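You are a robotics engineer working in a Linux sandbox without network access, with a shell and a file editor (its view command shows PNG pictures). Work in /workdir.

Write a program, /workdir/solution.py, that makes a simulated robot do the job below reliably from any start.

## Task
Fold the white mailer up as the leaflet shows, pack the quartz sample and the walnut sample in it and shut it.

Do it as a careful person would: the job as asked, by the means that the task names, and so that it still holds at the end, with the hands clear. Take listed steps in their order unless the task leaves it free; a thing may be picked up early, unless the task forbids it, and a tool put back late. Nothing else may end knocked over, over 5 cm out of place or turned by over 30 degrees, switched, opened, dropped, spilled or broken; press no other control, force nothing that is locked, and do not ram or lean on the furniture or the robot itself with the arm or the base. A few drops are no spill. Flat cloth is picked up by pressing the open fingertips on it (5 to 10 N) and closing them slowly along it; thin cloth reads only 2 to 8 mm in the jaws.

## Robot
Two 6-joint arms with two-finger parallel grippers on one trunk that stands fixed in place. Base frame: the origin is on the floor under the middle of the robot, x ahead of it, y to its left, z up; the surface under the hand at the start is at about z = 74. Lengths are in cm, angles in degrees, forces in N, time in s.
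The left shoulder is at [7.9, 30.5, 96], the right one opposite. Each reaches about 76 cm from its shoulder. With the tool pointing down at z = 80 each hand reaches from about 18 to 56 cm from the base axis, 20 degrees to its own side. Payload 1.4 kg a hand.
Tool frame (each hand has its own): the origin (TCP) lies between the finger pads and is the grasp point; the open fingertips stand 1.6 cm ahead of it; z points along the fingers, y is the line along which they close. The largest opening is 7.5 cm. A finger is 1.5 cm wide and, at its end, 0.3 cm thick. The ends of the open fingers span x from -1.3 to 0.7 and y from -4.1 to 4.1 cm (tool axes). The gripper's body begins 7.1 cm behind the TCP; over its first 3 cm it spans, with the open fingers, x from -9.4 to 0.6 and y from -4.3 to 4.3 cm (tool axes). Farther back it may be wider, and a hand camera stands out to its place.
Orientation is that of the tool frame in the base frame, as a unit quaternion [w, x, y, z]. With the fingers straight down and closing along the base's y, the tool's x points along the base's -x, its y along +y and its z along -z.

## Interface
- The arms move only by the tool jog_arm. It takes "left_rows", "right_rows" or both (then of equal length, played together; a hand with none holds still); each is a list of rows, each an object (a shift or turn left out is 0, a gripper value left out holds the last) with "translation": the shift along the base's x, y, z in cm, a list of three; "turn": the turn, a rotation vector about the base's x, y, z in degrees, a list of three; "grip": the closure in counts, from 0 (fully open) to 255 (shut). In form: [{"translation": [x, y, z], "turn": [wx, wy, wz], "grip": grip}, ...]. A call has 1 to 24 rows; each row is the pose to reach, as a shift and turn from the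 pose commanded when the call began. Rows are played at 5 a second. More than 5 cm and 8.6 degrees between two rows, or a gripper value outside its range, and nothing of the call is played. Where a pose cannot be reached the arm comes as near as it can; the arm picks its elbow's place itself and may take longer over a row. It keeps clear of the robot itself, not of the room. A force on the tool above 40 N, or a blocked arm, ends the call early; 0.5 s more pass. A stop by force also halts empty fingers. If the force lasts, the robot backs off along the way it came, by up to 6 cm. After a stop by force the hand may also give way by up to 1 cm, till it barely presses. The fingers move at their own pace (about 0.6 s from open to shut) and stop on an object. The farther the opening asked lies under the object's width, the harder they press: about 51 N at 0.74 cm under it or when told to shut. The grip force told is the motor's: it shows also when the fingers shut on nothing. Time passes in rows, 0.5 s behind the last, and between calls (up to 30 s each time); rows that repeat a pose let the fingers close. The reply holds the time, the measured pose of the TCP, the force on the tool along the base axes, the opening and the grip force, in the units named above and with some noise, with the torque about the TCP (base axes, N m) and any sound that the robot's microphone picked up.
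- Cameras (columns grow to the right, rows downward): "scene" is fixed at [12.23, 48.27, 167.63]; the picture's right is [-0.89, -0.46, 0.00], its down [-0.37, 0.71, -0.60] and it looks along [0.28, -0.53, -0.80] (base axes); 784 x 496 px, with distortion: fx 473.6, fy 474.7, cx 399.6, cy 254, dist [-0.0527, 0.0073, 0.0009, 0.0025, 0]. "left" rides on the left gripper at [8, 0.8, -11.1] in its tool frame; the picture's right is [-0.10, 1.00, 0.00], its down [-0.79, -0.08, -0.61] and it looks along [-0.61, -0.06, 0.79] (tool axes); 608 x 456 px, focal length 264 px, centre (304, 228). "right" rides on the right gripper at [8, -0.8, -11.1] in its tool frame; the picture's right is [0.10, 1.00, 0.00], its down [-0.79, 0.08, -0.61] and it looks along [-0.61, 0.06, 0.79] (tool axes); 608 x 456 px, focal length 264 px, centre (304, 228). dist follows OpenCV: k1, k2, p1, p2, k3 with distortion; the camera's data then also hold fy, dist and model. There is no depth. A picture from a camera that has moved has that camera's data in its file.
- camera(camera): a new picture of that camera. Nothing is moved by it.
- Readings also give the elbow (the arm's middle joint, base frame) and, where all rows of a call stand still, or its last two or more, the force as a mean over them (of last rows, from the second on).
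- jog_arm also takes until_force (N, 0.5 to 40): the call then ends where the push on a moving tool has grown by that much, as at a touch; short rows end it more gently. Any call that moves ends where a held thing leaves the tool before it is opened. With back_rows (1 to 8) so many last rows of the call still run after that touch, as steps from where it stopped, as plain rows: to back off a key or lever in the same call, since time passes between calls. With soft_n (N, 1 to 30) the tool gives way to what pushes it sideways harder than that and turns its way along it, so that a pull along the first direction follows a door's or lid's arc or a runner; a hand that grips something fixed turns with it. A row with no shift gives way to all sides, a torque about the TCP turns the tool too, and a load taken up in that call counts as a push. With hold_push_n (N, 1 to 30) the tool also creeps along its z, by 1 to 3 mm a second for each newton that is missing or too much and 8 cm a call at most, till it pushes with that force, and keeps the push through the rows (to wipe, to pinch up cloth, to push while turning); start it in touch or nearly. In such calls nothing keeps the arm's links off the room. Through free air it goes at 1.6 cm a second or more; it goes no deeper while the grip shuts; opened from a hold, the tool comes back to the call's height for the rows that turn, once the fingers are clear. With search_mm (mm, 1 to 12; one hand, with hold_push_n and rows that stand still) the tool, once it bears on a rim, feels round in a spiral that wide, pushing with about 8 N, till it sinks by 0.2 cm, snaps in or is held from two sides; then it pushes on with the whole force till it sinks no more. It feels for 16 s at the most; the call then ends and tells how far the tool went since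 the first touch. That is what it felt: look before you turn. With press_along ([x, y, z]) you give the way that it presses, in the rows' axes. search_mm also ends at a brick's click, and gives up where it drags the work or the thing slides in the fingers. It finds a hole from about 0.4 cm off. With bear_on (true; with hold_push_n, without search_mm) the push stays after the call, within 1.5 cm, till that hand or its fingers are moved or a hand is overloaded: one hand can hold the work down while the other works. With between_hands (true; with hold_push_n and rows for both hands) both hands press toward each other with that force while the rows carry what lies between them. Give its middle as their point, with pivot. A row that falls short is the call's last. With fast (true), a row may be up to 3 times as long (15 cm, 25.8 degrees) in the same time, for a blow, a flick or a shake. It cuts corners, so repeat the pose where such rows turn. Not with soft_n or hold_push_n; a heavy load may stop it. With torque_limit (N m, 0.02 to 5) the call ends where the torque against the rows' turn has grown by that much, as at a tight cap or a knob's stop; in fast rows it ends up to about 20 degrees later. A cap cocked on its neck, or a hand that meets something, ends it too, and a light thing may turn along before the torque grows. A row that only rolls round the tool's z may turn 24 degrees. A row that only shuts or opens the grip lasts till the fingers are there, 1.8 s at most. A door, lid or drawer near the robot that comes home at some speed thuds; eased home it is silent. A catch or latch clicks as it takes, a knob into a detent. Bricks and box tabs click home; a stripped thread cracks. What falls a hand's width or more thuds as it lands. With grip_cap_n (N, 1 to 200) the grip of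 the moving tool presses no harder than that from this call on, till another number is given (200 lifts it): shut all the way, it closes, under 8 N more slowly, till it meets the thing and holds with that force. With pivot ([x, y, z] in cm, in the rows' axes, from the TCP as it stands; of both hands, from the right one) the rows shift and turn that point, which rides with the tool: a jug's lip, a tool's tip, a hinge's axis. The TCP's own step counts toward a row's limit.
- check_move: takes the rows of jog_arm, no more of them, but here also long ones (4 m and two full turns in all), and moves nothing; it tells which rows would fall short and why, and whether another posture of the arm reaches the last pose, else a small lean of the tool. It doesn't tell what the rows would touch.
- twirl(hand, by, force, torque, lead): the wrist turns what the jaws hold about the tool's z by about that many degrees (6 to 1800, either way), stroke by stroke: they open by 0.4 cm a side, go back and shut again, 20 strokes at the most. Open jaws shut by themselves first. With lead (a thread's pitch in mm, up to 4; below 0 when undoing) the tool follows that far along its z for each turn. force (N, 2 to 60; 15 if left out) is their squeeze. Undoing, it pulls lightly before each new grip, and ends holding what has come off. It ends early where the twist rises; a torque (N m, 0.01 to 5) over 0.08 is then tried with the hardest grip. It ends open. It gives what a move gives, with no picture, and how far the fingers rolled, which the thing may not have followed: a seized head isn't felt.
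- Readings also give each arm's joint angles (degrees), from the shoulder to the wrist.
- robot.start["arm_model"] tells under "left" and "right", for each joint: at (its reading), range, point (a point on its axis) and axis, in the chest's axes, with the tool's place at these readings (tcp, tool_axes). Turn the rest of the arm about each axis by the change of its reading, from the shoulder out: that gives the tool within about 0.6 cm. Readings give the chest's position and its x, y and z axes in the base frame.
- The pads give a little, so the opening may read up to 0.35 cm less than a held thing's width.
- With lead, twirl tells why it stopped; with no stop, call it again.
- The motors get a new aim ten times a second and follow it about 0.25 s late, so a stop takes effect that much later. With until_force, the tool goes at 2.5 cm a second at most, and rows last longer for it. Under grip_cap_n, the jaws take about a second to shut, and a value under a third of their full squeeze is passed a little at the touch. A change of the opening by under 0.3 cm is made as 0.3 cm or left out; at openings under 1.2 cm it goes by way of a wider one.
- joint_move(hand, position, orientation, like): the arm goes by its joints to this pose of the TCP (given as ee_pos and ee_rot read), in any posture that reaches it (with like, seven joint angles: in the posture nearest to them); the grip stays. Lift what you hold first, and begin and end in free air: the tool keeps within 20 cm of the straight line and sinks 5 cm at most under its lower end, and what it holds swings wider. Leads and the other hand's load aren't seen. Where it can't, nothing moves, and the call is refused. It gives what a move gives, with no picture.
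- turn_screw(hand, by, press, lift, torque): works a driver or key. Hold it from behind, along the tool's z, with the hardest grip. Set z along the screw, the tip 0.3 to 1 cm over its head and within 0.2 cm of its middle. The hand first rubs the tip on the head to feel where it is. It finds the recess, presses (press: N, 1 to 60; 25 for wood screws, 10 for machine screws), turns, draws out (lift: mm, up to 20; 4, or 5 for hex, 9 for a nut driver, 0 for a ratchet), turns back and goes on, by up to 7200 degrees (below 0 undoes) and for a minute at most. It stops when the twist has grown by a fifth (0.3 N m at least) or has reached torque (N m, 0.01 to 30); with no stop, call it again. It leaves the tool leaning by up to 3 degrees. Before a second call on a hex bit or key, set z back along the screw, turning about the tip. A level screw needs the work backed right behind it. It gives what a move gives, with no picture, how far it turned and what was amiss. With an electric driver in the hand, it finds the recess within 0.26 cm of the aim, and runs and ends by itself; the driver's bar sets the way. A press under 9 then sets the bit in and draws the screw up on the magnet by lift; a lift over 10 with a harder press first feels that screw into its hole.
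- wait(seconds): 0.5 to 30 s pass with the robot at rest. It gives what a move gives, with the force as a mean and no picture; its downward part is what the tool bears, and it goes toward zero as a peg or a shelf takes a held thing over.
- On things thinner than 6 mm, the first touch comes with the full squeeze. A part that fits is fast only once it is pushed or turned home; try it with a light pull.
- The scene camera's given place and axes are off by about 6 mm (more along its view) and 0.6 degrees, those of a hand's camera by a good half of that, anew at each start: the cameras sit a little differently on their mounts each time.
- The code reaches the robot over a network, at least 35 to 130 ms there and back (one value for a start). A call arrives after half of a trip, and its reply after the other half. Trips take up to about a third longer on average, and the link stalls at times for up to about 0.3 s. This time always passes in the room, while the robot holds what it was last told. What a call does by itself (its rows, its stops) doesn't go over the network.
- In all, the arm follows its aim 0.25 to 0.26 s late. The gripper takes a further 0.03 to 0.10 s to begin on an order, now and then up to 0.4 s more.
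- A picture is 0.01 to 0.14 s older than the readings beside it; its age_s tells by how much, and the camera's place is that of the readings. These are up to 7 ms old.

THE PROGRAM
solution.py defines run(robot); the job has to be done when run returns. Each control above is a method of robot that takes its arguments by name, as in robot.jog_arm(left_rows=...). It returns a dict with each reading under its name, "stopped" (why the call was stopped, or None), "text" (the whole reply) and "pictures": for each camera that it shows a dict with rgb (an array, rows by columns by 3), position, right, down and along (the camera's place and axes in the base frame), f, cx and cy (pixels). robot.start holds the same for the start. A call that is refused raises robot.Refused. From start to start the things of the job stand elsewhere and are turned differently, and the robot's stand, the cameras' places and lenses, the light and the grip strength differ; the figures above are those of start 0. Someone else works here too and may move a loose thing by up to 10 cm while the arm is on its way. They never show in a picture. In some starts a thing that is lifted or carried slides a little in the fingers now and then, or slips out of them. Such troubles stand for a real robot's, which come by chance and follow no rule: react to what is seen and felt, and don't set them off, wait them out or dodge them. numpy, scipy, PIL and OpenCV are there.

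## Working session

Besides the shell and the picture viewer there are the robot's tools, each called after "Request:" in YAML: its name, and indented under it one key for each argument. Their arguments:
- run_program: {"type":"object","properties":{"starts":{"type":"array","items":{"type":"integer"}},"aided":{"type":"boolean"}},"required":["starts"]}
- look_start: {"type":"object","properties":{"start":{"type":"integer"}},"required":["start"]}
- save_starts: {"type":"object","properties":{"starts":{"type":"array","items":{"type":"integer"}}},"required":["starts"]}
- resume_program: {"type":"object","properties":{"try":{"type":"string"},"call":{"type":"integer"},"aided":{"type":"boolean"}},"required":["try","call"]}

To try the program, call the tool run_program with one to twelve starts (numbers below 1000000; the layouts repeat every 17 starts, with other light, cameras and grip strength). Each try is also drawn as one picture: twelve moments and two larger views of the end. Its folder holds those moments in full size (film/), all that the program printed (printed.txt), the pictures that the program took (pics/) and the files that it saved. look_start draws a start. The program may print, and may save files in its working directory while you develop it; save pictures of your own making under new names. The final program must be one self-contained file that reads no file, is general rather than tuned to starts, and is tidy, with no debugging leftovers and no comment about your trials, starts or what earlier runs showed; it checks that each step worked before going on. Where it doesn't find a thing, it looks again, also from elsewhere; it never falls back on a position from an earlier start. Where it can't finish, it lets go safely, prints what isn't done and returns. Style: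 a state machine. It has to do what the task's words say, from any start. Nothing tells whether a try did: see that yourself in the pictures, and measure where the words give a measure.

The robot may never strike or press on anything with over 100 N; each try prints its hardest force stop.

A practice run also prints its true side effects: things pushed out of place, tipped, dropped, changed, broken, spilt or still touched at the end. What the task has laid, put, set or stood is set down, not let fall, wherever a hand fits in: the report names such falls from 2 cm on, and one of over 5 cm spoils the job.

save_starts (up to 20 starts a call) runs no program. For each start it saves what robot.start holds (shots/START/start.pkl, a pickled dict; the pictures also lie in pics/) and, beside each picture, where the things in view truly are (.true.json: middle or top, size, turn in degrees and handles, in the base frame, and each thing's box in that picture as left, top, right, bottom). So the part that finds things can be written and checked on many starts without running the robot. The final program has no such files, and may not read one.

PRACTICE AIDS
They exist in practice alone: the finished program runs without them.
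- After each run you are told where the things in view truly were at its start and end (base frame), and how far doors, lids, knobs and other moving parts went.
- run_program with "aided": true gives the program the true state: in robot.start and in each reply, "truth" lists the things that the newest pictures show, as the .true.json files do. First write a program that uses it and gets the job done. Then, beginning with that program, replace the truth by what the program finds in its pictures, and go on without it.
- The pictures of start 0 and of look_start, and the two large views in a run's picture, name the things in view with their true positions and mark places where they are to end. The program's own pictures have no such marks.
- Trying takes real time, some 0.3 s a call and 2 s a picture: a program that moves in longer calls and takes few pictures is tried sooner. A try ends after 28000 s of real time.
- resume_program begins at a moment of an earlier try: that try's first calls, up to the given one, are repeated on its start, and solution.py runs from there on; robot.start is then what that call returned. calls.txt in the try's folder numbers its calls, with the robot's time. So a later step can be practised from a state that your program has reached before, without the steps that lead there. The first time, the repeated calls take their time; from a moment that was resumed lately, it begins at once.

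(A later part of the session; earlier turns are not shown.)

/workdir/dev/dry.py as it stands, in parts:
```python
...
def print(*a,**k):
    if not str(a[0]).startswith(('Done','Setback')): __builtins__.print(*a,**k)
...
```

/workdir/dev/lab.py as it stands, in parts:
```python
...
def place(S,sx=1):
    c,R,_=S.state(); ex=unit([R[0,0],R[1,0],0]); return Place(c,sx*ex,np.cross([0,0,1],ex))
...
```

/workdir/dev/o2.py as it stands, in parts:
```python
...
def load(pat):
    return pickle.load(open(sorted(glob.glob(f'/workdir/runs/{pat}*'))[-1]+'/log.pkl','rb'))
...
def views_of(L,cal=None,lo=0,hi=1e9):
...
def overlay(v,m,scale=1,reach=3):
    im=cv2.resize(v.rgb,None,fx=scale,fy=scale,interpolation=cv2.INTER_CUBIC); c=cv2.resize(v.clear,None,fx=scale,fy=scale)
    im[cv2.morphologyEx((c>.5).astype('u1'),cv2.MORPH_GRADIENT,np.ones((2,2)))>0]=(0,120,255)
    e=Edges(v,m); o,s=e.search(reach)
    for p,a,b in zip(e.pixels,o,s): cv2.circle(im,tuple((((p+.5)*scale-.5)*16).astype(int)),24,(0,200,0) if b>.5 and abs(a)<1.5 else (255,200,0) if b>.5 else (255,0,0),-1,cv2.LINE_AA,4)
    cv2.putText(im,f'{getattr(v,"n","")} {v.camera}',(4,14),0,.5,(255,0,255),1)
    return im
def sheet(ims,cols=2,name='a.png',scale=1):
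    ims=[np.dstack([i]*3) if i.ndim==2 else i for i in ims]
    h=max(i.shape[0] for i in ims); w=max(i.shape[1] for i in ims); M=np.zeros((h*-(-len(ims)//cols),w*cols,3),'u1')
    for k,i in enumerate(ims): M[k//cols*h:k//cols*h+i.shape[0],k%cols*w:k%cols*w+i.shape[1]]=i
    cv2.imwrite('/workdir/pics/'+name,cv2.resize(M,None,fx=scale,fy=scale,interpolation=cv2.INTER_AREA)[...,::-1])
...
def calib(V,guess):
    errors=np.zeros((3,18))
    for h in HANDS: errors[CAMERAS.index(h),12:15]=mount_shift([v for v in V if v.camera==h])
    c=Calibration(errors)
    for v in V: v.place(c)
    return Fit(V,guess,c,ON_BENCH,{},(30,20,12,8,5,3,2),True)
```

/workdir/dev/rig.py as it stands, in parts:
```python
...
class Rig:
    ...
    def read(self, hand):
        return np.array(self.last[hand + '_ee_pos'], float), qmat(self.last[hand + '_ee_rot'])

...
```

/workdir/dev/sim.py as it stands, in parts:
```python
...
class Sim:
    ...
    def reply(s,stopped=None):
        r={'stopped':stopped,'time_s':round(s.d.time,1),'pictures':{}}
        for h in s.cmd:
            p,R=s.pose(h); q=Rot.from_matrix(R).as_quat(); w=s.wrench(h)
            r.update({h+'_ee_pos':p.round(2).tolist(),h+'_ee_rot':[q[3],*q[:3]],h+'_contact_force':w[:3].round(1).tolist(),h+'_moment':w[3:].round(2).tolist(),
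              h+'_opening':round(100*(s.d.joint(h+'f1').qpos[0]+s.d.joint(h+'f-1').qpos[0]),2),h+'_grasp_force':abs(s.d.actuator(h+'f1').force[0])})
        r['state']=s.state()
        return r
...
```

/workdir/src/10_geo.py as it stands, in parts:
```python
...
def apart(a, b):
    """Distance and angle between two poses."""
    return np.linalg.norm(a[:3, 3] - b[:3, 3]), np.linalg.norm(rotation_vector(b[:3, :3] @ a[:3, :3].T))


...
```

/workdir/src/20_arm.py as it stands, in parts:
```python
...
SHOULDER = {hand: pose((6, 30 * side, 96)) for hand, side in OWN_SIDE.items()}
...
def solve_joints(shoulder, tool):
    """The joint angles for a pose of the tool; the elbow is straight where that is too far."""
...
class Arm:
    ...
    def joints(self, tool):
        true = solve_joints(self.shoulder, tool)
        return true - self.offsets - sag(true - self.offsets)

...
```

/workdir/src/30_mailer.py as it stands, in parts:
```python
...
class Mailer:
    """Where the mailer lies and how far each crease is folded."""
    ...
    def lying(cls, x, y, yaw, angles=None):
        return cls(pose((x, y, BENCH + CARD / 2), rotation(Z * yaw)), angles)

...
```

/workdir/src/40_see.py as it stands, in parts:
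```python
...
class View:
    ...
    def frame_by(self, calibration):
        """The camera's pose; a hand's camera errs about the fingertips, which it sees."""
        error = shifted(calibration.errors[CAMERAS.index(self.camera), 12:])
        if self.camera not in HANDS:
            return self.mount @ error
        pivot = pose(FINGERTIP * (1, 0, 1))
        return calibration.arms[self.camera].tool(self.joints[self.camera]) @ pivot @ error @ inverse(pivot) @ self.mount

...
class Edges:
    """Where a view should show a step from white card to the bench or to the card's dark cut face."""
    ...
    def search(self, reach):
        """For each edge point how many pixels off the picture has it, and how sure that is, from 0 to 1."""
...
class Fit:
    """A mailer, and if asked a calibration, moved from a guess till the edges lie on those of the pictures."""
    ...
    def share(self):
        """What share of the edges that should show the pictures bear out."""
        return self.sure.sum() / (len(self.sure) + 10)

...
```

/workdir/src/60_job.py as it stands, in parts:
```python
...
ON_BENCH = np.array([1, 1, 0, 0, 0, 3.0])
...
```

```bash
cd /workdir; grep "seen \[" runs/058_start25/out.txt; ls runs/058_start25/pics | wc -l; cat dev/o2.py; cat src/40_see.py
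```

```text
      seen [45.5 -9.2 74.2] y-124.2 t0  (0.57 of 2183)
      seen [45.5 -9.1 74.2] y-124.1 t0  (0.57 of 2232)
      seen [45.4 -9.2 74.2] y-123.9 t0  (0.59 of 2173)
      seen [45.5 -9.2 74.2] y-124.1 t0  (0.59 of 2197)
188
import sys,glob,pickle,time
for _f in sorted(glob.glob('/workdir/src/[1-6]*.py')): exec(compile(open(_f).read(),_f,'exec'))
exec(open('/workdir/dev/dbg2.py').read())
def load(pat):
    return pickle.load(open(sorted(glob.glob(f'/workdir/runs/{pat}*'))[-1]+'/log.pkl','rb'))
class Fake:
    def __init__(s,start): s.start=start; s.Refused=Exception
def views_of(L,cal=None,lo=0,hi=1e9):
    g=Rig(Fake(L[0]['reply'])); V=[]; T={t['name']:t for t in L[0]['reply'].get('truth') or []}
    if cal: g.calibration=cal
    for e in L[1:]:
        r=e['reply']; T.update({t['name']:t for t in r.get('truth') or []})
        if e['kind']=='camera':
            if lo<=e['n']<=hi: c=e['args']['camera']; v=g.view(c,r['pictures'][c]); v.n=e['n']; v.truth=dict(T); v.reply=g.reply; v.before=e.get('before'); V.append(v)
        elif 'left_ee_pos' in r: g.reply=r
    return V
def overlay(v,m,scale=1,reach=3):
    im=cv2.resize(v.rgb,None,fx=scale,fy=scale,interpolation=cv2.INTER_CUBIC); c=cv2.resize(v.clear,None,fx=scale,fy=scale)
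    im[cv2.morphologyEx((c>.5).astype('u1'),cv2.MORPH_GRADIENT,np.ones((2,2)))>0]=(0,120,255)
    e=Edges(v,m); o,s=e.search(reach)
    for p,a,b in zip(e.pixels,o,s): cv2.circle(im,tuple((((p+.5)*scale-.5)*16).astype(int)),24,(0,200,0) if b>.5 and abs(a)<1.5 else (255,200,0) if b>.5 else (255,0,0),-1,cv2.LINE_AA,4)
    cv2.putText(im,f'{getattr(v,"n","")} {v.camera}',(4,14),0,.5,(255,0,255),1)
    return im
def sheet(ims,cols=2,name='a.png',scale=1):
    ims=[np.dstack([i]*3) if i.ndim==2 else i for i in ims]
    h=max(i.shape[0] for i in ims); w=max(i.shape[1] for i in ims); M=np.zeros((h*-(-len(ims)//cols),w*cols,3),'u1')
    for k,i in enumerate(ims): M[k//cols*h:k//cols*h+i.shape[0],k%cols*w:k%cols*w+i.shape[1]]=i
    cv2.imwrite('/workdir/pics/'+name,cv2.resize(M,None,fx=scale,fy=scale,interpolation=cv2.INTER_AREA)[...,::-1])
def state_of(pat,n=None):
    d=sorted(glob.glob(f'/workdir/runs/{pat}*'))[-1]; f=f'{d}/state{n}.txt' if n else sorted(glob.glob(d+'/state*.txt'))[0]
    return eval(open(f).read()[6:])
def cal_of(pat): return Calibration(np.array(state_of(pat)['errors']))
def brief(m): return f"{m.centre.round(1)} y{m.yaw:.1f} t{math.degrees(math.acos(min(1,m.frame[2,2]))):.1f} "+' '.join(f'{short(n)}={a:.0f}' for n,a in m.angles.items() if abs(a)>1.2)
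def calib(V,guess):
    errors=np.zeros((3,18))
    for h in HANDS: errors[CAMERAS.index(h),12:15]=mount_shift([v for v in V if v.camera==h])
    c=Calibration(errors)
    for v in V: v.place(c)
    return Fit(V,guess,c,ON_BENCH,{},(30,20,12,8,5,3,2),True)
# ------------------------------------------------------------------ seeing the mailer

CAMERAS = ('left', 'right', 'scene')
FINGERTIP = np.array([0.65, 3.85, 0.9])
HAND_SPREAD = np.array([0.4, 0.4, 0.4, 3, 1, 3, 0.15, 0.15, 0.12, 0.15, 0.25, 0, 0.04, 0.04, 0.06, 0.35, 0.35, 0.35])
SCENE_SPREAD = np.array([0.0] * 12 + [0.6, 0.6, 1.0, 0.6, 0.6, 0.6])
VIEW_SLACK = np.array([0.06, 0.06, 0.06, 0.15, 0.15, 0.15])


class Calibration:
    """For each camera the twelve errors of its arm and the six of its mount."""

    def __init__(self, errors=None):
        self.errors = np.zeros((3, 18)) if errors is None else errors
        self.arms = {hand: Arm(hand, errors[:12]) for hand, errors in zip(HANDS, self.errors)}


def wood_blueness(rgb):
    """The ratio of blue to red that the bench has in a picture."""
    red, _, blue = cv2.blur(rgb, (3, 3))[::3, ::3].reshape(-1, 3).T + 1.0
    return np.percentile((blue / red)[red >= min(50, red.max())], 20)


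class View:
    """A picture, with its camera and how the arms stood; in white, the bench is dark whether lit or shaded."""

    def __init__(self, camera, picture, joints, openings, wood):
        self.camera, self.joints, self.openings = camera, joints, openings
        self.rgb = picture['rgb']
        red, _, self.blue = cv2.split(cv2.GaussianBlur(self.rgb.astype(np.float32), (0, 0), 0.7))
        self.white = self.blue - wood * red
        self.focal = np.array([picture['f'], picture.get('fy', picture['f'])], float)
        self.middle = np.array([picture['cx'], picture['cy']], float) - 0.5
        self.distortion = picture.get('dist')
        self.frame = pose(picture['position'], axes_from(picture['along'], picture['right']))
        self.mount = self.frame
        if camera in HANDS:
            self.mount = inverse(link_frames(SHOULDER[camera], joints[camera])[6]) @ self.frame
        self.clear = None

    def frame_by(self, calibration):
        """The camera's pose; a hand's camera errs about the fingertips, which it sees."""
        error = shifted(calibration.errors[CAMERAS.index(self.camera), 12:])
        if self.camera not in HANDS:
            return self.mount @ error
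        pivot = pose(FINGERTIP * (1, 0, 1))
        return calibration.arms[self.camera].tool(self.joints[self.camera]) @ pivot @ error @ inverse(pivot) @ self.mount

    def place(self, calibration):
        """Set the camera's pose, and mark the pixels that the arms leave clear."""
        self.frame = self.frame_by(calibration)
        covered = np.zeros(self.blue.shape, np.uint8)
        shell = np.array([unit(p) for p in itertools.product((-1, 0, 1), repeat=3) if any(p)]) * 1.15
        for hand, arm in calibration.arms.items():
            middles = arm.balls(self.joints[hand], self.openings[hand])
            pixels, depth = self.project(middles[:, None] + BALL_RADIUS[:, None, None] * shell)
            for outline in pixels[(depth > 1.5).all(1)]:
                cv2.fillConvexPoly(covered, cv2.convexHull(outline.round().astype(np.int32)), 1)
        covered = cv2.morphologyEx(covered, cv2.MORPH_CLOSE, np.ones((15, 15), np.uint8))
        self.clear = 1 - cv2.dilate(covered, np.ones((7, 7), np.uint8)).astype(np.float32)
        return self

    def without(self, outlines):
        """Mark as not clear what lies behind these outlines."""
        for outline in outlines:
            pixels, depth = self.project(outline)
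            if (depth > 1).sum() > 2:
                hull = cv2.convexHull(pixels[depth > 1].round().astype(np.int32))
                cv2.polylines(cv2.fillConvexPoly(self.clear, hull, 0), [hull], True, 0, 5)
        return self

    def project(self, points):
        local = (points - self.frame[:3, 3]) @ self.frame[:3, :3]
        depth = local[..., 2]
        flat = np.clip(local[..., :2] / np.maximum(depth, 1e-3)[..., None], -8, 8)
        if self.distortion is not None:
            k1, k2, p1, p2, k3 = self.distortion
            x, y = np.moveaxis(np.clip(flat, -1.5, 1.5), -1, 0)
            r2 = x * x + y * y
            k = 1 + r2 * (k1 + r2 * (k2 + r2 * k3))
            flat = np.stack([x * k + 2 * p1 * x * y + p2 * (r2 + 2 * x * x),
                             y * k + p1 * (r2 + 2 * y * y) + 2 * p2 * x * y], -1)
        return flat * self.focal + self.middle, depth

    @staticmethod
    def sample(image, pixels):
        pixels = pixels.astype(np.float32)
        return cv2.remap(image, pixels[..., 0], pixels[..., 1], cv2.INTER_LINEAR)


def mount_shift(views):
    """How far a hand's camera sits off its given place, by where its pictures show the open fingertips."""
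    view, image = views[0], np.max([view.blue for view in views], 0)
    rays, tips = [], []
    for side in SIDES:
        tip = FINGERTIP * (1, side, 1)
        local = carry(inverse(view.mount), tip)
        corner = (local[:2] / local[2] * view.focal + view.middle).round().astype(int) - (25, 26)
        window = image[corner[1]:corner[1] + 62, corner[0]:corner[0] + 50]
        dark, light = np.percentile(window, 5), np.median(window[:8])
        finger = np.clip((light - window) / (light - dark + 1e-6) * 2 - 0.5, 0, 1)
        rows, columns = np.indices(window.shape)
        last_row = np.interp(60, np.cumsum(finger.sum(1)), rows[:, 0] + 0.5)
        end = finger * np.clip(last_row - rows + 0.5, 0, 1)
        pixel = corner + np.array([(end * columns).sum(), (end * rows).sum()]) / (end.sum() + 1e-6)
        ray = view.mount[:3, :3] @ unit([*(pixel - view.middle) / view.focal, 1])
        rays.append(np.eye(3) - np.outer(ray, ray))
        tips.append(rays[-1] @ (tip - view.mount[:3, 3]))
    shift = np.linalg.solve(sum(rays), sum(tips))
    return shift if np.linalg.norm(shift) < 1.5 else np.zeros(3)


def meetings(eye, points, frames, margin):
    """How far beyond each point the line of sight meets each panel; infinite where it passes by."""
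    beyond = []
    for name in NAMES:
        back, panel = inverse(frames[name]), PANELS[name]
        start, ends = carry(back, eye), carry(back, points)
        share = start[2] / (start[2] - ends[:, 2] + 1e-9)
        inside = ((start + share[:, None] * (ends - start)) @ panel.normals.T - panel.bounds).max(1) < margin
        beyond.append(np.where(inside & (share > 0), share - 1, np.inf))
    return np.array(beyond).T * np.linalg.norm(points - eye, axis=1)[:, None]


def dot(a, b):
    return (a * b).sum(-1)


class Edges:
    """Where a view should show a step from white card to the bench or to the card's dark cut face."""

    def __init__(self, view, mailer):
        self.view = view
        frames = mailer.frames()
        stack = np.array([frames[name] for name in NAMES])
        index, side = np.tile(np.arange(len(EDGE_PANEL)), 2), np.repeat([1, -1], len(EDGE_PANEL))
        panel, parent = EDGE_PANEL[index], EDGE_PARENT[index]
        points, along, out = (np.einsum('nij,nj->ni', stack[panel, :3, :3], way[index])
                              for way in (EDGE_POINT, EDGE_ALONG, EDGE_OUT))
        points, face, eye = points + stack[panel, :3, 3], stack[panel, :3, 2], view.frame[:3, 3]
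        sight = (points - eye) / np.linalg.norm(points - eye, axis=1)[:, None]
        across = np.cross(sight, along) * side[:, None]
        across /= np.linalg.norm(across, axis=1)[:, None] + 1e-9
        cut_shows = (parent < 0) & (dot(out, sight) < -0.3)
        corner = face * (np.sign(dot(face, across)) * np.where(cut_shows, -1, 1))[:, None]
        points = points + CARD / 2 * np.where(parent[:, None] < 0, corner, across)
        pixels, depth = view.project(points)
        on_bench = points + sight * ((BENCH - points[:, 2]) / np.minimum(sight[:, 2], -1e-3))[:, None]
        open_view = (on_bench[:, 0] < 85) & (np.abs(on_bench[:, 1]) < 62)
        white, beside = (np.isfinite(meetings(eye, points + gap * across, frames, 0)).any(1) for gap in (-0.35, 0.2))
        own = (panel[:, None] == np.arange(len(NAMES))) | (parent[:, None] == np.arange(len(NAMES)))
        shown = white & (cut_shows | (open_view & ~beside & (dot(across, out) > 0)))
        shown &= (depth > 3) & (view.sample(view.clear, pixels[None])[0] > 0.99)
        shown &= ~((meetings(eye, points, frames, 0.2) < -0.4) & ~own).any(1)
        self.panel, self.points, self.pixels = panel[shown], points[shown], pixels[shown]
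        tangent = view.project(self.points + 0.01 * along[shown])[0] - self.pixels
        step = (view.project(self.points + 0.01 * across[shown])[0] - self.pixels) / 0.01
        normal = tangent[:, ::-1] * (1, -1) / (np.linalg.norm(tangent, axis=1)[:, None] + 1e-9)
        scale = (normal * step).sum(1)
        self.normal = normal * np.sign(scale)[:, None]
        gradient = across[shown] * np.abs(scale)[:, None]
        self.response = np.hstack([gradient, np.cross(self.points, gradient)])

    def search(self, reach):
        """For each edge point how many pixels off the picture has it, and how sure that is, from 0 to 1."""
        if not len(self.points):
            return np.zeros(0), np.zeros(0)
        steps = np.arange(-reach - 1.5, reach + 1.6, 0.5)
        pixels = self.pixels[:, None] + self.normal[:, None] * steps[:, None]
        profile = self.view.sample(self.view.white, pixels)
        clear = self.view.sample(self.view.clear, pixels) > 0.99
        inner, outer = profile[:, :-4], profile[:, 4:]
        drop = (inner - outer) * (clear[:, :-4] & clear[:, 4:])
        contrast = drop / (np.maximum(inner, 0) + 20)
        offsets = steps[2:-2]
        peak = (drop[:, 1:-1] >= drop[:, :-2]) & (drop[:, 1:-1] >= drop[:, 2:])
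        sure = np.clip((contrast[:, 1:-1] - 0.08) / 0.15, 0, 1) * peak
        best = (sure * (1 - 0.5 * (offsets[1:-1] / reach) ** 2)).argmax(1)
        rows = np.arange(len(best))
        a, b, c = (drop[rows, best + k] for k in range(3))
        fine = np.clip(0.5 * (a - c) / (a - 2 * b + c - 1e-6), -1, 1)
        return offsets[best + 1] + 0.5 * fine, sure[rows, best]


class Fit:
    """A mailer, and if asked a calibration, moved from a guess till the edges lie on those of the pictures."""

    def __init__(self, views, guess, calibration, box_spread, hinge_spread, reaches=(16, 10, 6, 4, 3, 2), calibrate=False):
        self.views, self.guess, self.errors, self.calibrate = views, guess, calibration.errors, calibrate
        self.calibration = calibration
        parts = [box_spread, [hinge_spread.get(name, 0) for name in HINGES], np.tile(VIEW_SLACK, len(views))]
        parts += [HAND_SPREAD, HAND_SPREAD, SCENE_SPREAD] * calibrate
        self.spread, self.bounds = np.concatenate(parts), np.cumsum([len(part) for part in parts])
        change = np.zeros(len(self.spread))
        for reach in reaches:
            self.apply(change * self.spread)
            rows, offsets, weights = self.measure(reach)
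            step = np.zeros(len(change))
            for scale in reach * np.array([1, 0.5, 0.25, 0.17]):
                weight = weights / (scale ** 2 + (offsets - rows @ step) ** 2) / 4
                step = np.linalg.solve((rows.T * weight) @ rows + np.eye(len(step)), rows.T @ (weight * offsets) - change)
            change += step
        self.apply(change * self.spread)
        edges = [Edges(view, self.mailer) for view in views]
        self.panels = np.concatenate([edge.panel for edge in edges])
        self.sure = np.concatenate([edge.search(2)[1] for edge in edges])
        self.score = self.sure.sum() - 0.3 * len(self.sure) - (change[6:self.bounds[1]] ** 2).sum() / 2

    def share(self):
        """What share of the edges that should show the pictures bear out."""
        return self.sure.sum() / (len(self.sure) + 10)

    def apply(self, change):
        box, hinges, slack, errors = np.split(change, self.bounds[:3])
        self.mailer = Mailer(self.guess.frame @ shifted(box),
                             {name: self.guess.angles[name] + d for name, d in zip(HINGES, hinges)})
        if self.calibrate:
            self.calibration = Calibration(self.errors + errors.reshape(3, -1))
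        for view, own in zip(self.views, slack.reshape(-1, 6)):
            view.frame = view.frame_by(self.calibration) @ shifted(own)

    def measure(self, reach):
        """How each edge point would move with each unknown, how far off it is, and how sure that is."""
        frames = self.mailer.frames()
        hinges = np.array([twist(frames[name][:3, :3] @ PANELS[name].axis, carry(frames[name], PANELS[name].crease))
                           for name in HINGES])
        nudged = [Calibration(self.calibration.errors + 0.01 * error) for error in np.eye(18) if self.calibrate]
        rows, found = [], []
        for k, view in enumerate(self.views):
            edges = Edges(view, self.mailer)
            row = np.zeros((len(edges.panel), len(self.spread)))
            box, creases, slack, errors = np.split(row, self.bounds[:3], axis=1)
            box[:] = edges.response @ np.array(free_twists(self.mailer.frame)).T
            creases[:] = (edges.response @ hinges.T) * CARRIES[edges.panel]
            slack[:, 6 * k:6 * k + 6] = -edges.response @ np.array(free_twists(view.frame)).T
            for index, calibration in enumerate(nudged, 18 * CAMERAS.index(view.camera)):
                motion = view.frame_by(calibration) @ inverse(view.frame_by(self.calibration))
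                errors[:, index] = -edges.response @ [*motion[:3, 3], *np.radians(rotation_vector(motion))] / 0.01
            rows.append(row * self.spread)
            found.append(edges.search(reach))
        return np.vstack(rows), *np.hstack(found)
```

```bash
cd /workdir; cat src/42_find.py; cat dev/mont.py; ls runs/058_start25/pics | head -30
```

```text
# ------------------------------------------------------------------ searching the bench

SAMPLE = np.array([10.0, 5.0, 1.8])
SAMPLE_OUTLINE = np.array([(5, 2.5, 0), (-5, 2.5, 0), (-5, -2.5, 0), (5, -2.5, 0)], float)
CELL = 0.5
GRID = np.stack([*np.meshgrid(np.arange(5, 90, CELL), np.arange(-72, 72, CELL), indexing='ij')], -1)


def from_above(view, image, height=BENCH):
    """An image of a view as a map of the bench, and where that map is valid."""
    points = np.dstack([GRID, np.full(GRID.shape[:2], height)])
    pixels, depth = view.project(points)
    steep = view.frame[2, 3] - height > 0.3 * np.linalg.norm(points - view.frame[:3, 3], axis=2)
    return view.sample(image, pixels), (view.sample(view.clear, pixels) > 0.99) & (depth > 3) & steep


def map_value(image, points):
    cells = np.clip(((points[..., :2] - GRID[0, 0]) / CELL).round().astype(int), 0, np.array(image.shape[:2]) - 1)
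    return image[cells[..., 0], cells[..., 1]]


def distance_map(marked):
    return CELL * cv2.distanceTransform((~marked).astype(np.uint8), cv2.DIST_L2, 3).clip(0, 1000)


def footprint(outlines):
    """The cells of the map that lie under any of these convex outlines."""
    covered = np.zeros(GRID.shape[:2], np.uint8)
    for outline in outlines:
        cv2.fillConvexPoly(covered, ((outline[:, :2] - GRID[0, 0]) / CELL).round().astype(np.int32)[:, ::-1].copy(), 1)
    return covered > 0


def tints(view, height=BENCH):
    """A map of a view's brightness, redness and yellowness as they differ from the bench's, and where it is valid."""
    rgb, valid = from_above(view, view.rgb, height)
    red, green, blue = np.moveaxis(np.log(rgb.astype(np.float32) + 5), -1, 0)
    tint = np.dstack([green, red - green, green - blue])
    near = tint[valid & (GRID[..., 0] > 32) & (GRID[..., 0] < 70) & (np.abs(GRID[..., 1]) < 56)]
    if len(near) < 500:
        return tint, valid & False
    warmth = near[:, 1] + near[:, 2]
    return tint - np.median(near[warmth > np.percentile(warmth, 85) - 0.12], 0), valid


def find_blank(views):
    """The flat blank whose outline lies best on the steps from white to dark."""
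    slopes, counts = np.zeros((2, *GRID.shape[:2]), np.float32), np.zeros(GRID.shape[:2], np.float32)
    for view in views:
        blue, valid = from_above(view, view.blue)
        slope = np.array(np.gradient(cv2.GaussianBlur(np.log(blue + 10), (0, 0), 1.0)))
        valid = cv2.erode(valid.astype(np.uint8), np.ones((5, 5), np.uint8))
        slopes += valid * slope / np.maximum(np.hypot(*slope), 0.04)
        counts += valid
    slopes = [cv2.GaussianBlur(slope / np.maximum(counts, 1), (0, 0), 1.0) for slope in slopes]
    cut, half, best = EDGE_PARENT < 0, int(31 / CELL), (-np.inf,)
    for yaw in range(0, 360, 3):
        axes = rotation(Z * yaw)[:2]
        cells = tuple((EDGE_POINT[cut] @ axes.T / CELL + half).round().astype(int).T)
        score = 0
        for slope, outward in zip(slopes, axes @ EDGE_OUT[cut].T):
            kernel = np.zeros((2 * half + 1, 2 * half + 1), np.float32)
            np.add.at(kernel, cells, -outward)
            score = score + cv2.filter2D(slope, -1, kernel, borderType=cv2.BORDER_CONSTANT)
        best = max(best, (score.max(), *GRID[np.unravel_index(score.argmax(), score.shape)], yaw))
    return Mailer.lying(*best[1:])


def find_edge(views, covered):
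    """The x of the bench's front edge: the last step in colour that the views agree on; None if they show none."""
    steps = []
    for view in views:
        tint, valid = tints(view)
        valid = ((valid & ~covered)[2:] & (valid & ~covered)[:-2]).reshape(len(tint) - 2, -1, 16).all(2)
        step = np.abs(np.median((tint[2:] - tint[:-2]).reshape(*valid.shape, 16, 3), 2)) @ (1, 2, 2)
        steps.append(np.where(valid, step, -1)[:, 3:-3])
    profile = np.array([np.percentile(row[row >= 0], 30) if (row >= 0).sum() > 4 else 0 for row in np.hstack(steps)])
    xs = GRID[1:-1, 0, 0]
    rows = np.flatnonzero((xs > ROBOT_DECK[1][0] + 1) & (xs < 42))
    leads = [min(profile[k], 0.3) + profile[k] / 100 - profile[k + 3:rows[-1] + 8].max() for k in rows]
    top = rows[np.argmax(leads)] + np.arange(-1, 2)
    return float(np.average(xs[top], weights=profile[top] ** 2)) if max(leads) > 0.03 else None


def find_clutter(views, covered):
    """The cells under anything large that stands on the far part of the bench: most views show no wood there."""
    votes = np.zeros(GRID.shape[:2])
    for view in views:
        tint, valid = tints(view)
        votes += valid * np.where(cv2.blur(tint[..., 1], (3, 3)) < -0.05, 1, -1.5)
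    pale = ((votes > 0) & ~covered & (GRID[..., 0] > 45)).astype(np.uint8)
    pale = cv2.morphologyEx(pale, cv2.MORPH_CLOSE, np.ones((5, 5), np.uint8))
    return cv2.morphologyEx(pale, cv2.MORPH_OPEN, np.ones((17, 17), np.uint8)) > 0


def find_samples(views, covered):
    """Blocks of a sample's size whose colour is not the bench's, the plainest first."""
    height = BENCH + SAMPLE[2] / 2
    odd, counts = np.zeros((2, *GRID.shape[:2]), np.float32)
    for view in views:
        tint, valid = tints(view, height)
        weight = (valid & ~covered) / (np.linalg.norm(GRID - view.frame[:2, 3], axis=2) + 15) ** 2
        odd += weight * np.clip(np.abs(tint[..., 1]) / 0.06 + np.abs(tint[..., 0]) - 0.4, 0, 1)
        counts += weight
    odd = np.where(counts > 0, odd / (counts + 1e-9), 0.3).astype(np.float32)
    offsets, yaws, scores = GRID[:37, :37] - GRID[18, 18], np.arange(0, 180, 4), []
    for yaw in yaws:
        beyond = (np.abs(offsets @ rotation(Z * yaw)[:2, :2]) - SAMPLE[:2] / 2).max(-1)
        inside, ring = np.clip(0.5 - beyond, 0, 1), np.clip(np.minimum(beyond, 2.5 - beyond), 0, 1)
        scores.append(cv2.filter2D(odd, -1, (inside / inside.sum() - ring / ring.sum()).astype(np.float32)))
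    scores, found = np.array(scores), []
    while scores.max() > 0.48:
        turn, *cell = np.unravel_index(scores.argmax(), scores.shape)
        found.append(pose((*GRID[tuple(cell)], height), rotation(Z * yaws[turn])))
        scores[:, np.linalg.norm(GRID - GRID[tuple(cell)], axis=2) < 6] = 0
    return found


import sys
from PIL import Image, ImageDraw
out,cols,scale=sys.argv[1],int(sys.argv[2]),float(sys.argv[3]); fs=sys.argv[4:]
ims=[Image.open(f).convert('RGB') for f in fs]
ims=[i.resize((int(i.width*scale),int(i.height*scale)),Image.LANCZOS) for i in ims]
w=max(i.width for i in ims);h=max(i.height for i in ims)
M=Image.new('RGB',(w*cols,h*((len(ims)+cols-1)//cols)))
for j,im in enumerate(ims):
    ImageDraw.Draw(im).text((4,4),fs[j].split('/')[-1],fill=(255,0,0)); M.paste(im,((j%cols)*w,(j//cols)*h))
M.save(out)
000_left.json
000_left.png
000_right.json
000_right.png
000_scene.json
000_scene.png
004_left.json
004_left.png
005_right.json
005_right.png
009_left.json
009_left.png
010_right.json
010_right.png
011_scene.json
011_scene.png
018_left.json
018_left.png
021_left.json
021_left.png
025_left.json
025_left.png
027_left.json
027_left.png
031_left.json
031_left.png
033_left.json
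033_left.png
036_left.json
036_left.png
```

```bash
cd /workdir; cat > /tmp/t2.py <<'E'
exec(open('/workdir/dev/o2.py').read())
L=load('058_start25'); V=views_of(L,None,12,52); print(len(V),[ (v.n,v.camera) for v in V])
f=calib(V,Mailer.lying(45.5,-9.2,-124)); print(f.share())
for v in V:
    e=Edges(v,f.mailer); o,s=e.search(2); print(v.n,v.camera,len(s),s.mean().round(2),end=' | ')
sheet([overlay(v,f.mailer) for v in V[1::3]],3,scale=.8)
E
python /tmp/t2.py
```

```text
17 [(14, 'left'), (16, 'left'), (19, 'left'), (21, 'left'), (24, 'left'), (26, 'left'), (28, 'left'), (30, 'left'), (35, 'right'), (37, 'right'), (39, 'right'), (42, 'right'), (44, 'right'), (46, 'right'), (48, 'right'), (50, 'right'), (52, 'scene')]
0.8629997118660248
14 left 120 0.99 | 16 left 134 0.99 | 19 left 148 0.98 | 21 left 126 0.02 | 24 left 154 0.97 | 26 left 76 0.96 | 28 left 108 0.11 | 30 left 91 0.92 | 35 right 90 0.98 | 37 right 138 0.93 | 39 right 176 0.97 | 42 right 159 0.95 | 44 right 133 0.98 | 46 right 145 0.96 | 48 right 105 0.98 | 50 right 168 0.94 | 52 scene 116 0.96 | 
```

View /workdir/pics/a.png

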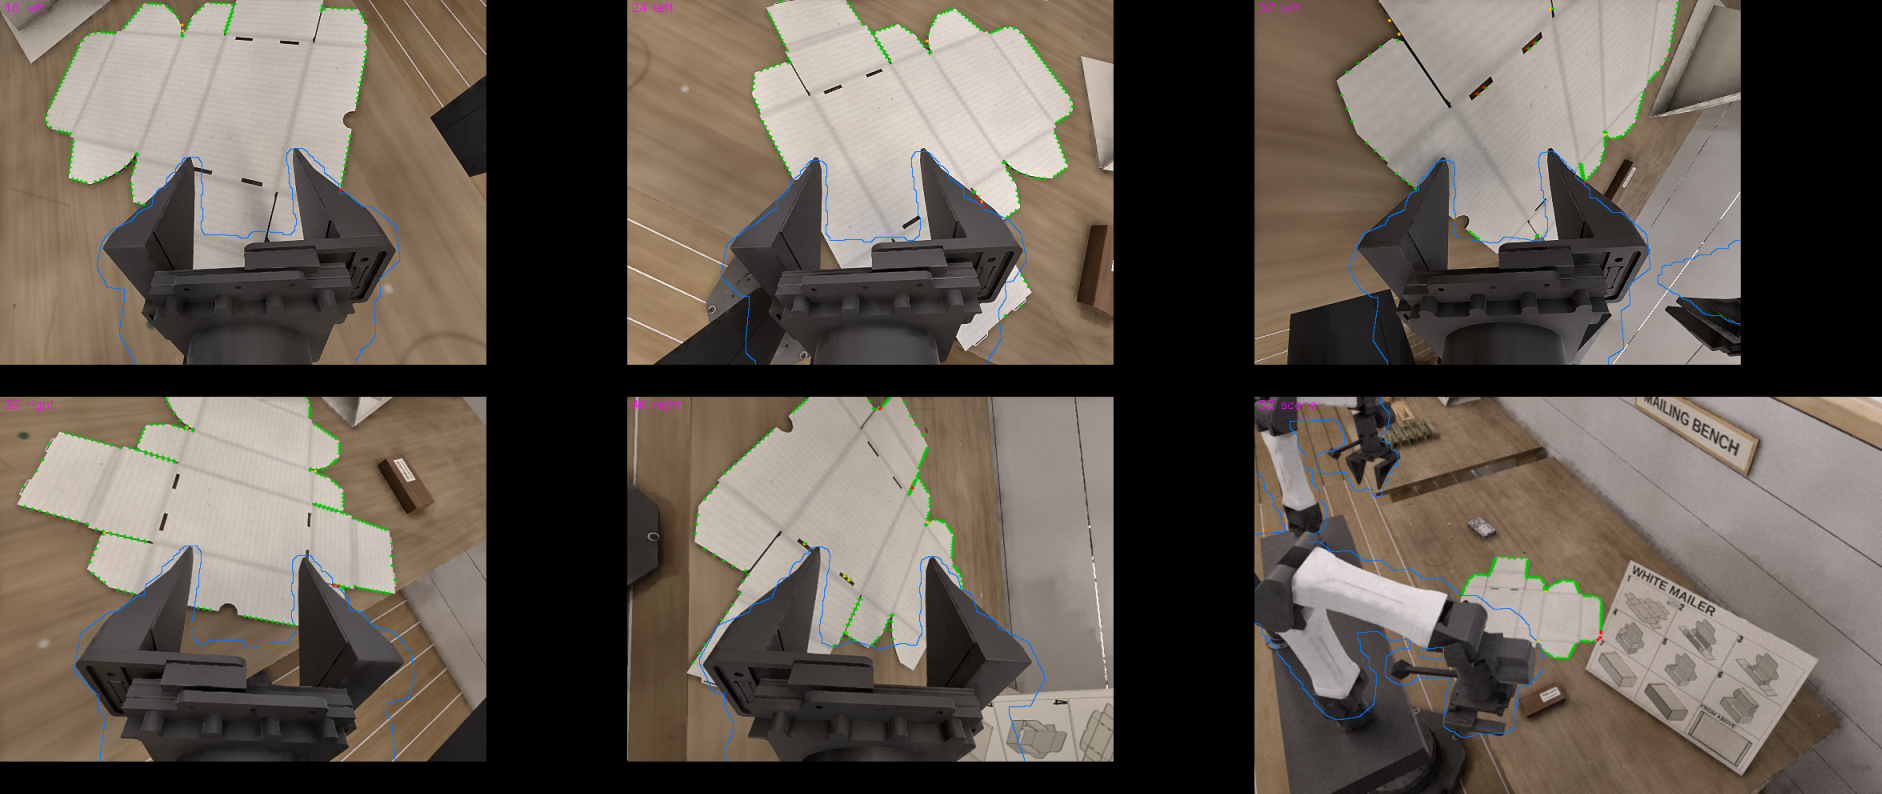

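```bash
cd /workdir; cat >> /tmp/t2.py <<'E'
print(); print(f.calibration.errors.round(2))
ims=[overlay(v,f.mailer) for v in V if v.n in(21,28)]
for v in V[:8]: print(v.n, v.joints['left'].round(), (np.array(v.reply['left_joint angles'])).round())
f2=Fit(V,f.mailer,f.calibration,ON_BENCH,{},(45,30,20,12,8,5,3,2),True); print(f2.share(),f2.calibration.errors.round(2)[0])
for v in V[:8]:
    e=Edges(v,f2.mailer); o,s=e.search(2); print(v.n,v.camera,len(s),s.mean().round(2),end=' | ')
sheet(ims,2,scale=.8)
E
python /tmp/t2.py | tail -n +4
```

```text
[[-0.34 0.48 0.44 6.28 -0.02 -5.28 -0.03 0.14 0.03 0.1 -0.15 0 0.21 0.12 -1.04 0.35 0.11 0.21]
 [-0.12 0.2 0.29 -1.77 0.38 4.6 0.01 -0.14 -0.11 0.04 -0.43 0 -0.22 -0.29 0.09 -0.06 -0.06 -0.05]
 [0 0 0 0 0 0 0 0 0 0 0 0 0.22 -0.1 0.01 -0.23 0.17 -0.56]]
14 [-24 29 112 -4 -33 -93] [24 29 0 126 -17 56 93]
16 [-17 54 70 41 -52 -90] [18 54 0 83 27 38 90]
19 [-53 60 30 77 24 -68] [54 60 0 44 63 114 68]
21 [-23 67 22 84 -36 -47] [24 66 0 36 70 54 47]
24 [-71 58 56 57 50 78] [72 58 0 70 43 140 -78]
26 [-54 47 60 54 12 86] [54 47 0 74 40 102 -86]
28 [-31 63 24 86 -30 103] [31 63 0 37 73 60 -103]
30 [-44 31 112 -7 -7 105] [44 31 0 125 -21 82 -105]
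0.864039427561584 [-0.4 0.56 0.46 6.21 -0.03 -5.37 -0.02 0.16 0.08 0.11 -0.19 0 0.17 0.11 -1.03 0.4 0.14 0.23]
14 left 120 1.0 | 16 left 134 0.99 | 19 left 148 0.98 | 21 left 125 0.02 | 24 left 154 0.97 | 26 left 75 0.97 | 28 left 109 0.11 | 30 left 91 0.93 | 
```

View /workdir/pics/a.png

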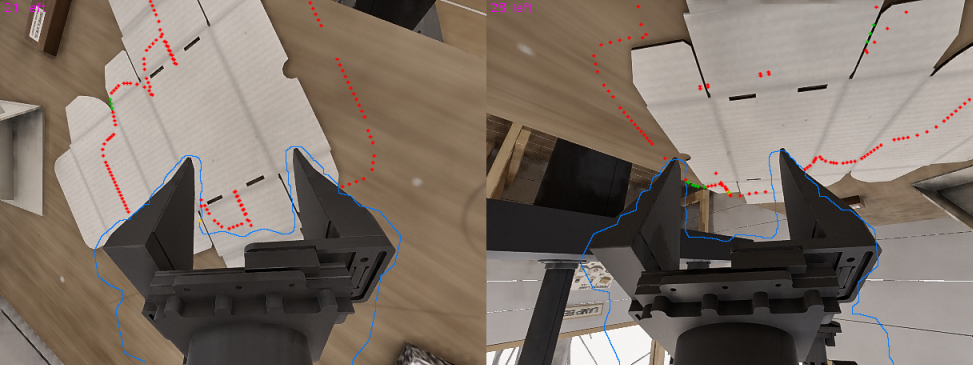

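```bash
cd /workdir; cat > /tmp/t3.py <<'E'
exec(open('/workdir/dev/o2.py').read())
L=load('058_start25'); V=views_of(L,None,12,52)
f=calib(V,Mailer.lying(45.5,-9.2,-124)); cal=f.calibration; M=f.mailer
W=views_of(L,None,0,400)
for v in W:
    if v.camera!='left': continue
    v.place(cal); e=Edges(v,M); o,s=e.search(3)
    q=v.joints['left']; txt=f'{v.n} {q.round()} pitch {q[1:4].sum():.0f} {len(s)} {s.mean():.2f}'
    if s.mean()<.5 and v.n<112:
        best=[]
        for j in range(6):
            for d in range(-16,17,1):
                E=cal.errors.copy(); v.joints['left']=q+np.eye(6)[j]*d; v.frame=v.frame_by(cal); ss=Edges(v,M).search(4)[1]; best.append((round(ss.mean(),2),j+1,d))
        v.joints['left']=q; txt+=str([tuple(map(float,b)) for b in sorted(best)[-3:]])
    if v.n<112: print(txt)
for e in L[17:30]:
    r=e['reply']; print(e['n'],e['kind'],r.get('time_s'),r.get('left_contact_force'),r.get('left_moment'),r.get('left_joint angles'),{c:p.get('age_s') for c,p in r.get('pictures',{}).items()})
E
python /tmp/t3.py
```

```text
3 [33 18 81 85 -14 103] pitch 184 61 0.15[(0.8, 5.0, 1.0), (0.82, 2.0, 1.0), (0.83, 2.0, 2.0)]
7 [-11 16 83 78 -15 79] pitch 178 101 0.85
14 [-24 29 112 -4 -33 -93] pitch 138 118 0.98
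16 [-17 54 70 41 -52 -90] pitch 164 134 0.96
19 [-53 60 30 77 24 -68] pitch 168 148 0.98
21 [-23 67 22 84 -36 -47] pitch 173 124 0.02[(0.35, 4.0, 12.0), (0.46, 3.0, 7.0), (0.6, 3.0, 8.0)]
24 [-71 58 56 57 50 78] pitch 172 151 0.99
26 [-54 47 60 54 12 86] pitch 161 77 0.95
28 [-31 63 24 86 -30 103] pitch 173 107 0.12[(0.42, 3.0, 5.0), (0.42, 3.0, 7.0), (0.93, 3.0, 6.0)]
30 [-44 31 112 -7 -7 105] pitch 135 89 0.95
59 [47 6 95 81 -14 97] pitch 182 42 0.24[(0.67, 2.0, 8.0), (0.7, 2.0, 7.0), (0.73, 5.0, 1.0)]
63 [10 32 60 90 -15 100] pitch 183 95 0.83
69 [-25 27 115 -5 -32 -94] pitch 138 125 0.99
71 [-19 51 75 37 -51 -91] pitch 163 132 0.98
74 [-55 59 33 76 25 -69] pitch 168 150 0.95
76 [-69 46 70 45 43 16] pitch 161 135 0.93
78 [-40 28 93 25 -14 49] pitch 146 168 0.96
80 [-63 34 107 -2 27 86] pitch 139 109 0.96
82 [-32 58 32 83 -30 102] pitch 173 115 0.27[(0.63, 6.0, -3.0), (0.9, 4.0, 1.0), (0.94, 3.0, 1.0)]
84 [-59 61 29 85 20 107] pitch 175 69 0.87
17 jog_arm 37.7 [1.2, -2.0, 1.5] [-0.04, 0.05, -0.05] [53.5, 60.4, 0.0, 44.1, 63.2, 114.3, 67.7] {}
18 jog_arm 38.5 [0.9, -0.6, 1.1] [-0.06, 0.02, 0.01] [53.5, 60.4, 0.0, 44.1, 63.2, 114.2, 67.7] {}
19 camera None None None None {'left': 0.122}
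20 jog_arm 41.2 [-7.2, 2.0, 0.6] [-0.03, -0.19, 0.01] [23.5, 66.4, 0.0, 35.9, 70.3, 54.5, 47.3] {}
21 camera None None None None {'left': 0.14}
22 jog_arm 46.2 [1.5, -5.7, -1.7] [0.0, 0.04, 0.04] [62.2, 60.0, 0.0, 63.3, 49.1, 123.9, -53.8] {}
23 jog_arm 48.0 [0.2, -4.4, -1.4] [-0.02, 0.04, -0.02] [71.5, 58.3, 0.0, 70.2, 43.2, 140.5, -78.0] {}
24 camera None None None None {'left': 0.113}
25 jog_arm 50.1 [0.1, 0.3, -1.8] [0.01, -0.07, 0.0] [53.9, 46.6, 0.0, 74.2, 40.3, 102.3, -86.3] {}
26 camera None None None None {'left': 0.117}
27 jog_arm 52.8 [-5.1, 2.9, -0.6] [0.01, -0.09, 0.05] [30.8, 62.9, 0.0, 37.4, 72.7, 60.1, -102.9] {}
28 camera None None None None {'left': 0.132}
29 jog_arm 57.5 [1.6, -1.9, -1.6] [-0.02, 0.05, 0.02] [44.3, 30.8, 0.0, 125.2, -20.8, 82.4, -104.7] {}/tmp/t3.py:13: RuntimeWarning: Mean of empty slice.
  E=cal.errors.copy(); v.joints['left']=q+np.eye(6)[j]*d; v.frame=v.frame_by(cal); ss=Edges(v,M).search(4)[1]; best.append((round(ss.mean(),2),j+1,d))
numpy/_core/_methods.py:144: RuntimeWarning: invalid value encountered in scalar divide
  ret = ret.dtype.type(ret / rcount)
```

```bash
cd /workdir; cat > /tmp/t4.py <<'E'
exec(open('/workdir/dev/o2.py').read())
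L=load('058_start25'); W=[v for v in views_of(L,None,0,400) if v.camera=='left']
for v in W[:22]:
    print(v.n,v.joints['left'].round(1),np.round(apart(v.mount,W[2].mount),2),'cmd',solve_joints(SHOULDER['left'],np.array(v.before['command']['left'])).round(1) if v.before else None)
print(L[0]['reply']['arm_model']['left'])
E
python /tmp/t4.py
```

```text
3 [33.4 17.8 81.4 84.8 -13.9 103] [0.35 0.19] cmd None
7 [-10.8 16.4 83 78.3 -15 78.9] [0.36 0.17] cmd None
14 [-23.9 28.9 112 -3.6 -33.5 -92.7] [0 0] cmd [-23.9 29 112 -3.6 -33.9 -92.7]
16 [-17.5 53.9 69.6 40.9 -51.7 -89.6] [0.12 0.14] cmd [-17.5 53.9 69.9 40.6 -51.9 -89.3]
19 [-53.4 60.4 30.3 76.9 24.3 -67.7] [0.1 0.1] cmd [-53.4 60.5 30.6 76.7 24.6 -67.2]
21 [-23.5 66.6 21.8 84.1 -35.5 -47.3] [0.11 0.24] cmd [-23.5 67.2 21.1 86.5 -36.2 -46.8]
24 [-71.4 58.5 56.2 57.2 50.5 77.8] [0.29 0.19] cmd [-71.5 58.4 56 57.1 50.9 78.4]
26 [-54 46.6 60.5 53.9 12.4 86.3] [0.38 0.25] cmd [-54 46.7 59.8 54.8 12 86.4]
28 [-30.8 62.7 24 86.1 -29.8 103] [0.43 0.25] cmd [-30.7 64 21.5 88.4 -30.4 103]
30 [-44.4 30.9 112 -7.2 -7.4 105] [0.37 0.22] cmd [-44.4 30.7 112 -7.6 -7.5 105]
59 [46.9 6 95.3 80.7 -14.4 96.8] [0.29 0.13] cmd [46.6 6.1 95.2 80.8 -14.5 96.9]
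63 [10.3 32.1 60.5 90.3 -14.9 100] [0.36 0.24] cmd [10.6 32.1 60.5 90.5 -14.8 101]
69 [-25.5 27.4 115 -5 -32.2 -93.8] [0.03 0.03] cmd [-25.5 27.4 116 -5.9 -32.8 -94.2]
71 [-18.7 50.9 75.5 36.5 -51 -91.1] [0.09 0.11] cmd [-18.6 51.4 75.2 36.6 -51.6 -90.9]
74 [-55.1 58.9 33.2 76.2 24.7 -69.4] [0.12 0.12] cmd [-55 58.8 33.8 75.9 24.9 -68.9]
76 [-69.4 45.6 70.1 45.3 43.2 15.8] [0.29 0.19] cmd [-69.4 45.6 70 45.2 43.5 16.1]
78 [-40.2 28.3 92.6 24.8 -13.8 49.4] [0.36 0.18] cmd [-40.1 28.4 92.4 24.9 -14.4 49.7]
80 [-62.7 33.6 107 -1.6 27 86.4] [0.37 0.14] cmd [-62.7 33.8 107 -2.7 27.2 87]
82 [-31.9 58.3 32.2 82.6 -29.9 102] [0.48 0.4] cmd [-31.9 58.6 31.8 82.7 -30.2 102]
84 [-59.5 60.9 29.2 85 20.4 107] [0.37 0.28] cmd [-59.5 60.6 29.1 84.5 20.8 107]
115 [30.1 33.7 65.2 83.8 -14.5 100] [0.33 0.17] cmd [30.1 33.8 65 84.1 -14.6 100]
119 [7.8 0 102 81.1 -15 97.9] [0.34 0.19] cmd [7.6 0.1 102 80.8 -15 97.9]
{'at': [33.7, 20.93, 0.0, 86.45, 72.55, 89.53, 33.35], 'range': [[-148.0, 173.0], [-88.0, 118.0], [0.0, 0.0], [2.0, 175.0], [-88.0, 88.0], [2.0, 178.0], [-118.0, 118.0]], 'point': [[6.0, 30.0, -4.09], [7.66, 28.89, 0.0], [7.66, 28.89, 0.0], [15.51, 23.66, 24.66], [36.45, 9.69, 23.06], [39.74, 7.49, 15.67], [36.45, 9.66, 12.13]], 'axis': [[0.0, 0.0, -1.0], [0.5549, 0.8319, 0.0], [0.0, 0.0, 0.0], [0.5549, 0.8319, 0.0], [0.5549, 0.8319, 0.0], [0.8319, -0.5549, 0.0011], [0.0036, 0.0074, 1.0]], 'slides': [False, False, False, False, False, False, False], 'tcp': [32.0, 9.59, -0.95], 'tool_axes': [[-1.0, 0.0062, 0.0036], [0.0061, 1.0, -0.0074], [-0.0036, -0.0074, -1.0]]}
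```

```bash
cd /workdir; ls -la runs/*/log.pkl | awk '{print $5/1e6, $9}' | tail -22; ls -la dev/*.pkl; for f in runs/05[1-8]*/state[5-7][0-9].txt; do python - $f <<'E'
import sys
s=eval(open(sys.argv[1]).read()[6:])
if s: print(sys.argv[1],[[round(x,1) for x in e[:6]] for e in s['errors'][:2]])
E
done
```

```text
8.7875 runs/036_start16/log.pkl
9.4935 runs/037_start16/log.pkl
9.29271 runs/038_start16/log.pkl
3.77043 runs/039_start16/log.pkl
10.2412 runs/040_start16/log.pkl
6.98179 runs/041_start16/log.pkl
27.3494 runs/042_start16/log.pkl
15.7815 runs/043_start16/log.pkl
9.81757 runs/044_start16/log.pkl
17.3934 runs/045_start16/log.pkl
5.39623 runs/046_start16/log.pkl
14.4517 runs/047_start16/log.pkl
24.1065 runs/048_start0/log.pkl
28.3544 runs/050_start10/log.pkl
28.3576 runs/050_start13/log.pkl
28.3582 runs/050_start2/log.pkl
28.354 runs/050_start3/log.pkl
4.01412 runs/053_start10/log.pkl
34.5673 runs/054_start10/log.pkl
37.9849 runs/055_start10/log.pkl
58.6628 runs/058_start19/log.pkl
82.9807 runs/058_start25/log.pkl
-rw-r--r-- 1 agent agent 53923 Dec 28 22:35 dev/caldata.pkl
runs/051_start0/state50.txt [[-0.2, -0.2, 0.3, 3.4, 0.5, 0.3], [0.2, 0.2, -0.1, 0.9, 0.0, 1.1]]
runs/051_start0/state58.txt [[-0.2, -0.2, 0.3, 3.4, 0.5, 0.3], [0.2, 0.2, -0.1, 0.9, 0.0, 1.1]]
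runs/051_start4/state54.txt [[0.3, 0.0, -0.2, -0.6, -0.6, 1.6], [0.1, 0.1, 0.6, 1.5, 0.3, -0.1]]
runs/051_start4/state70.txt [[0.3, 0.0, -0.2, -0.6, -0.6, 1.6], [0.1, 0.1, 0.6, 1.5, 0.3, -0.1]]
runs/052_start10/state50.txt [[-0.5, 0.0, 0.2, -0.2, 1.8, 5.5], [-0.4, 0.0, 0.5, 0.7, 2.1, 1.5]]
runs/052_start10/state58.txt [[-0.5, 0.0, 0.2, -0.2, 1.8, 5.5], [-0.4, 0.0, 0.5, 0.7, 2.1, 1.5]]
runs/054_start10/state50.txt [[-0.5, 0.0, 0.2, -0.2, 1.8, 5.5], [-0.4, 0.0, 0.5, 0.7, 2.1, 1.5]]
runs/054_start10/state62.txt [[-0.5, 0.0, 0.2, -0.2, 1.8, 5.5], [-0.4, 0.0, 0.5, 0.7, 2.1, 1.5]]
runs/057_start21/state53.txt [[0.1, -0.0, -0.0, -0.7, -0.6, 0.9], [-0.0, 0.2, 0.6, 1.3, 0.3, 0.5]]
runs/057_start21/state73.txt [[0.1, -0.0, -0.0, -0.7, -0.6, 0.9], [-0.0, 0.2, 0.6, 1.3, 0.3, 0.5]]
runs/058_start19/state51.txt [[0.2, 0.4, -0.1, 4.8, 0.2, 2.1], [-0.1, 0.2, -0.0, 0.7, 0.1, -1.3]]
runs/058_start19/state67.txt [[0.2, 0.4, -0.1, 4.8, 0.2, 2.1], [-0.1, 0.2, -0.0, 0.7, 0.1, -1.3]]
runs/058_start25/state56.txt [[0.0, 0.0, 0.0, 0.0, 0.0, 0.0], [0.0, 0.0, 0.0, 0.0, 0.0, 0.0]]
```

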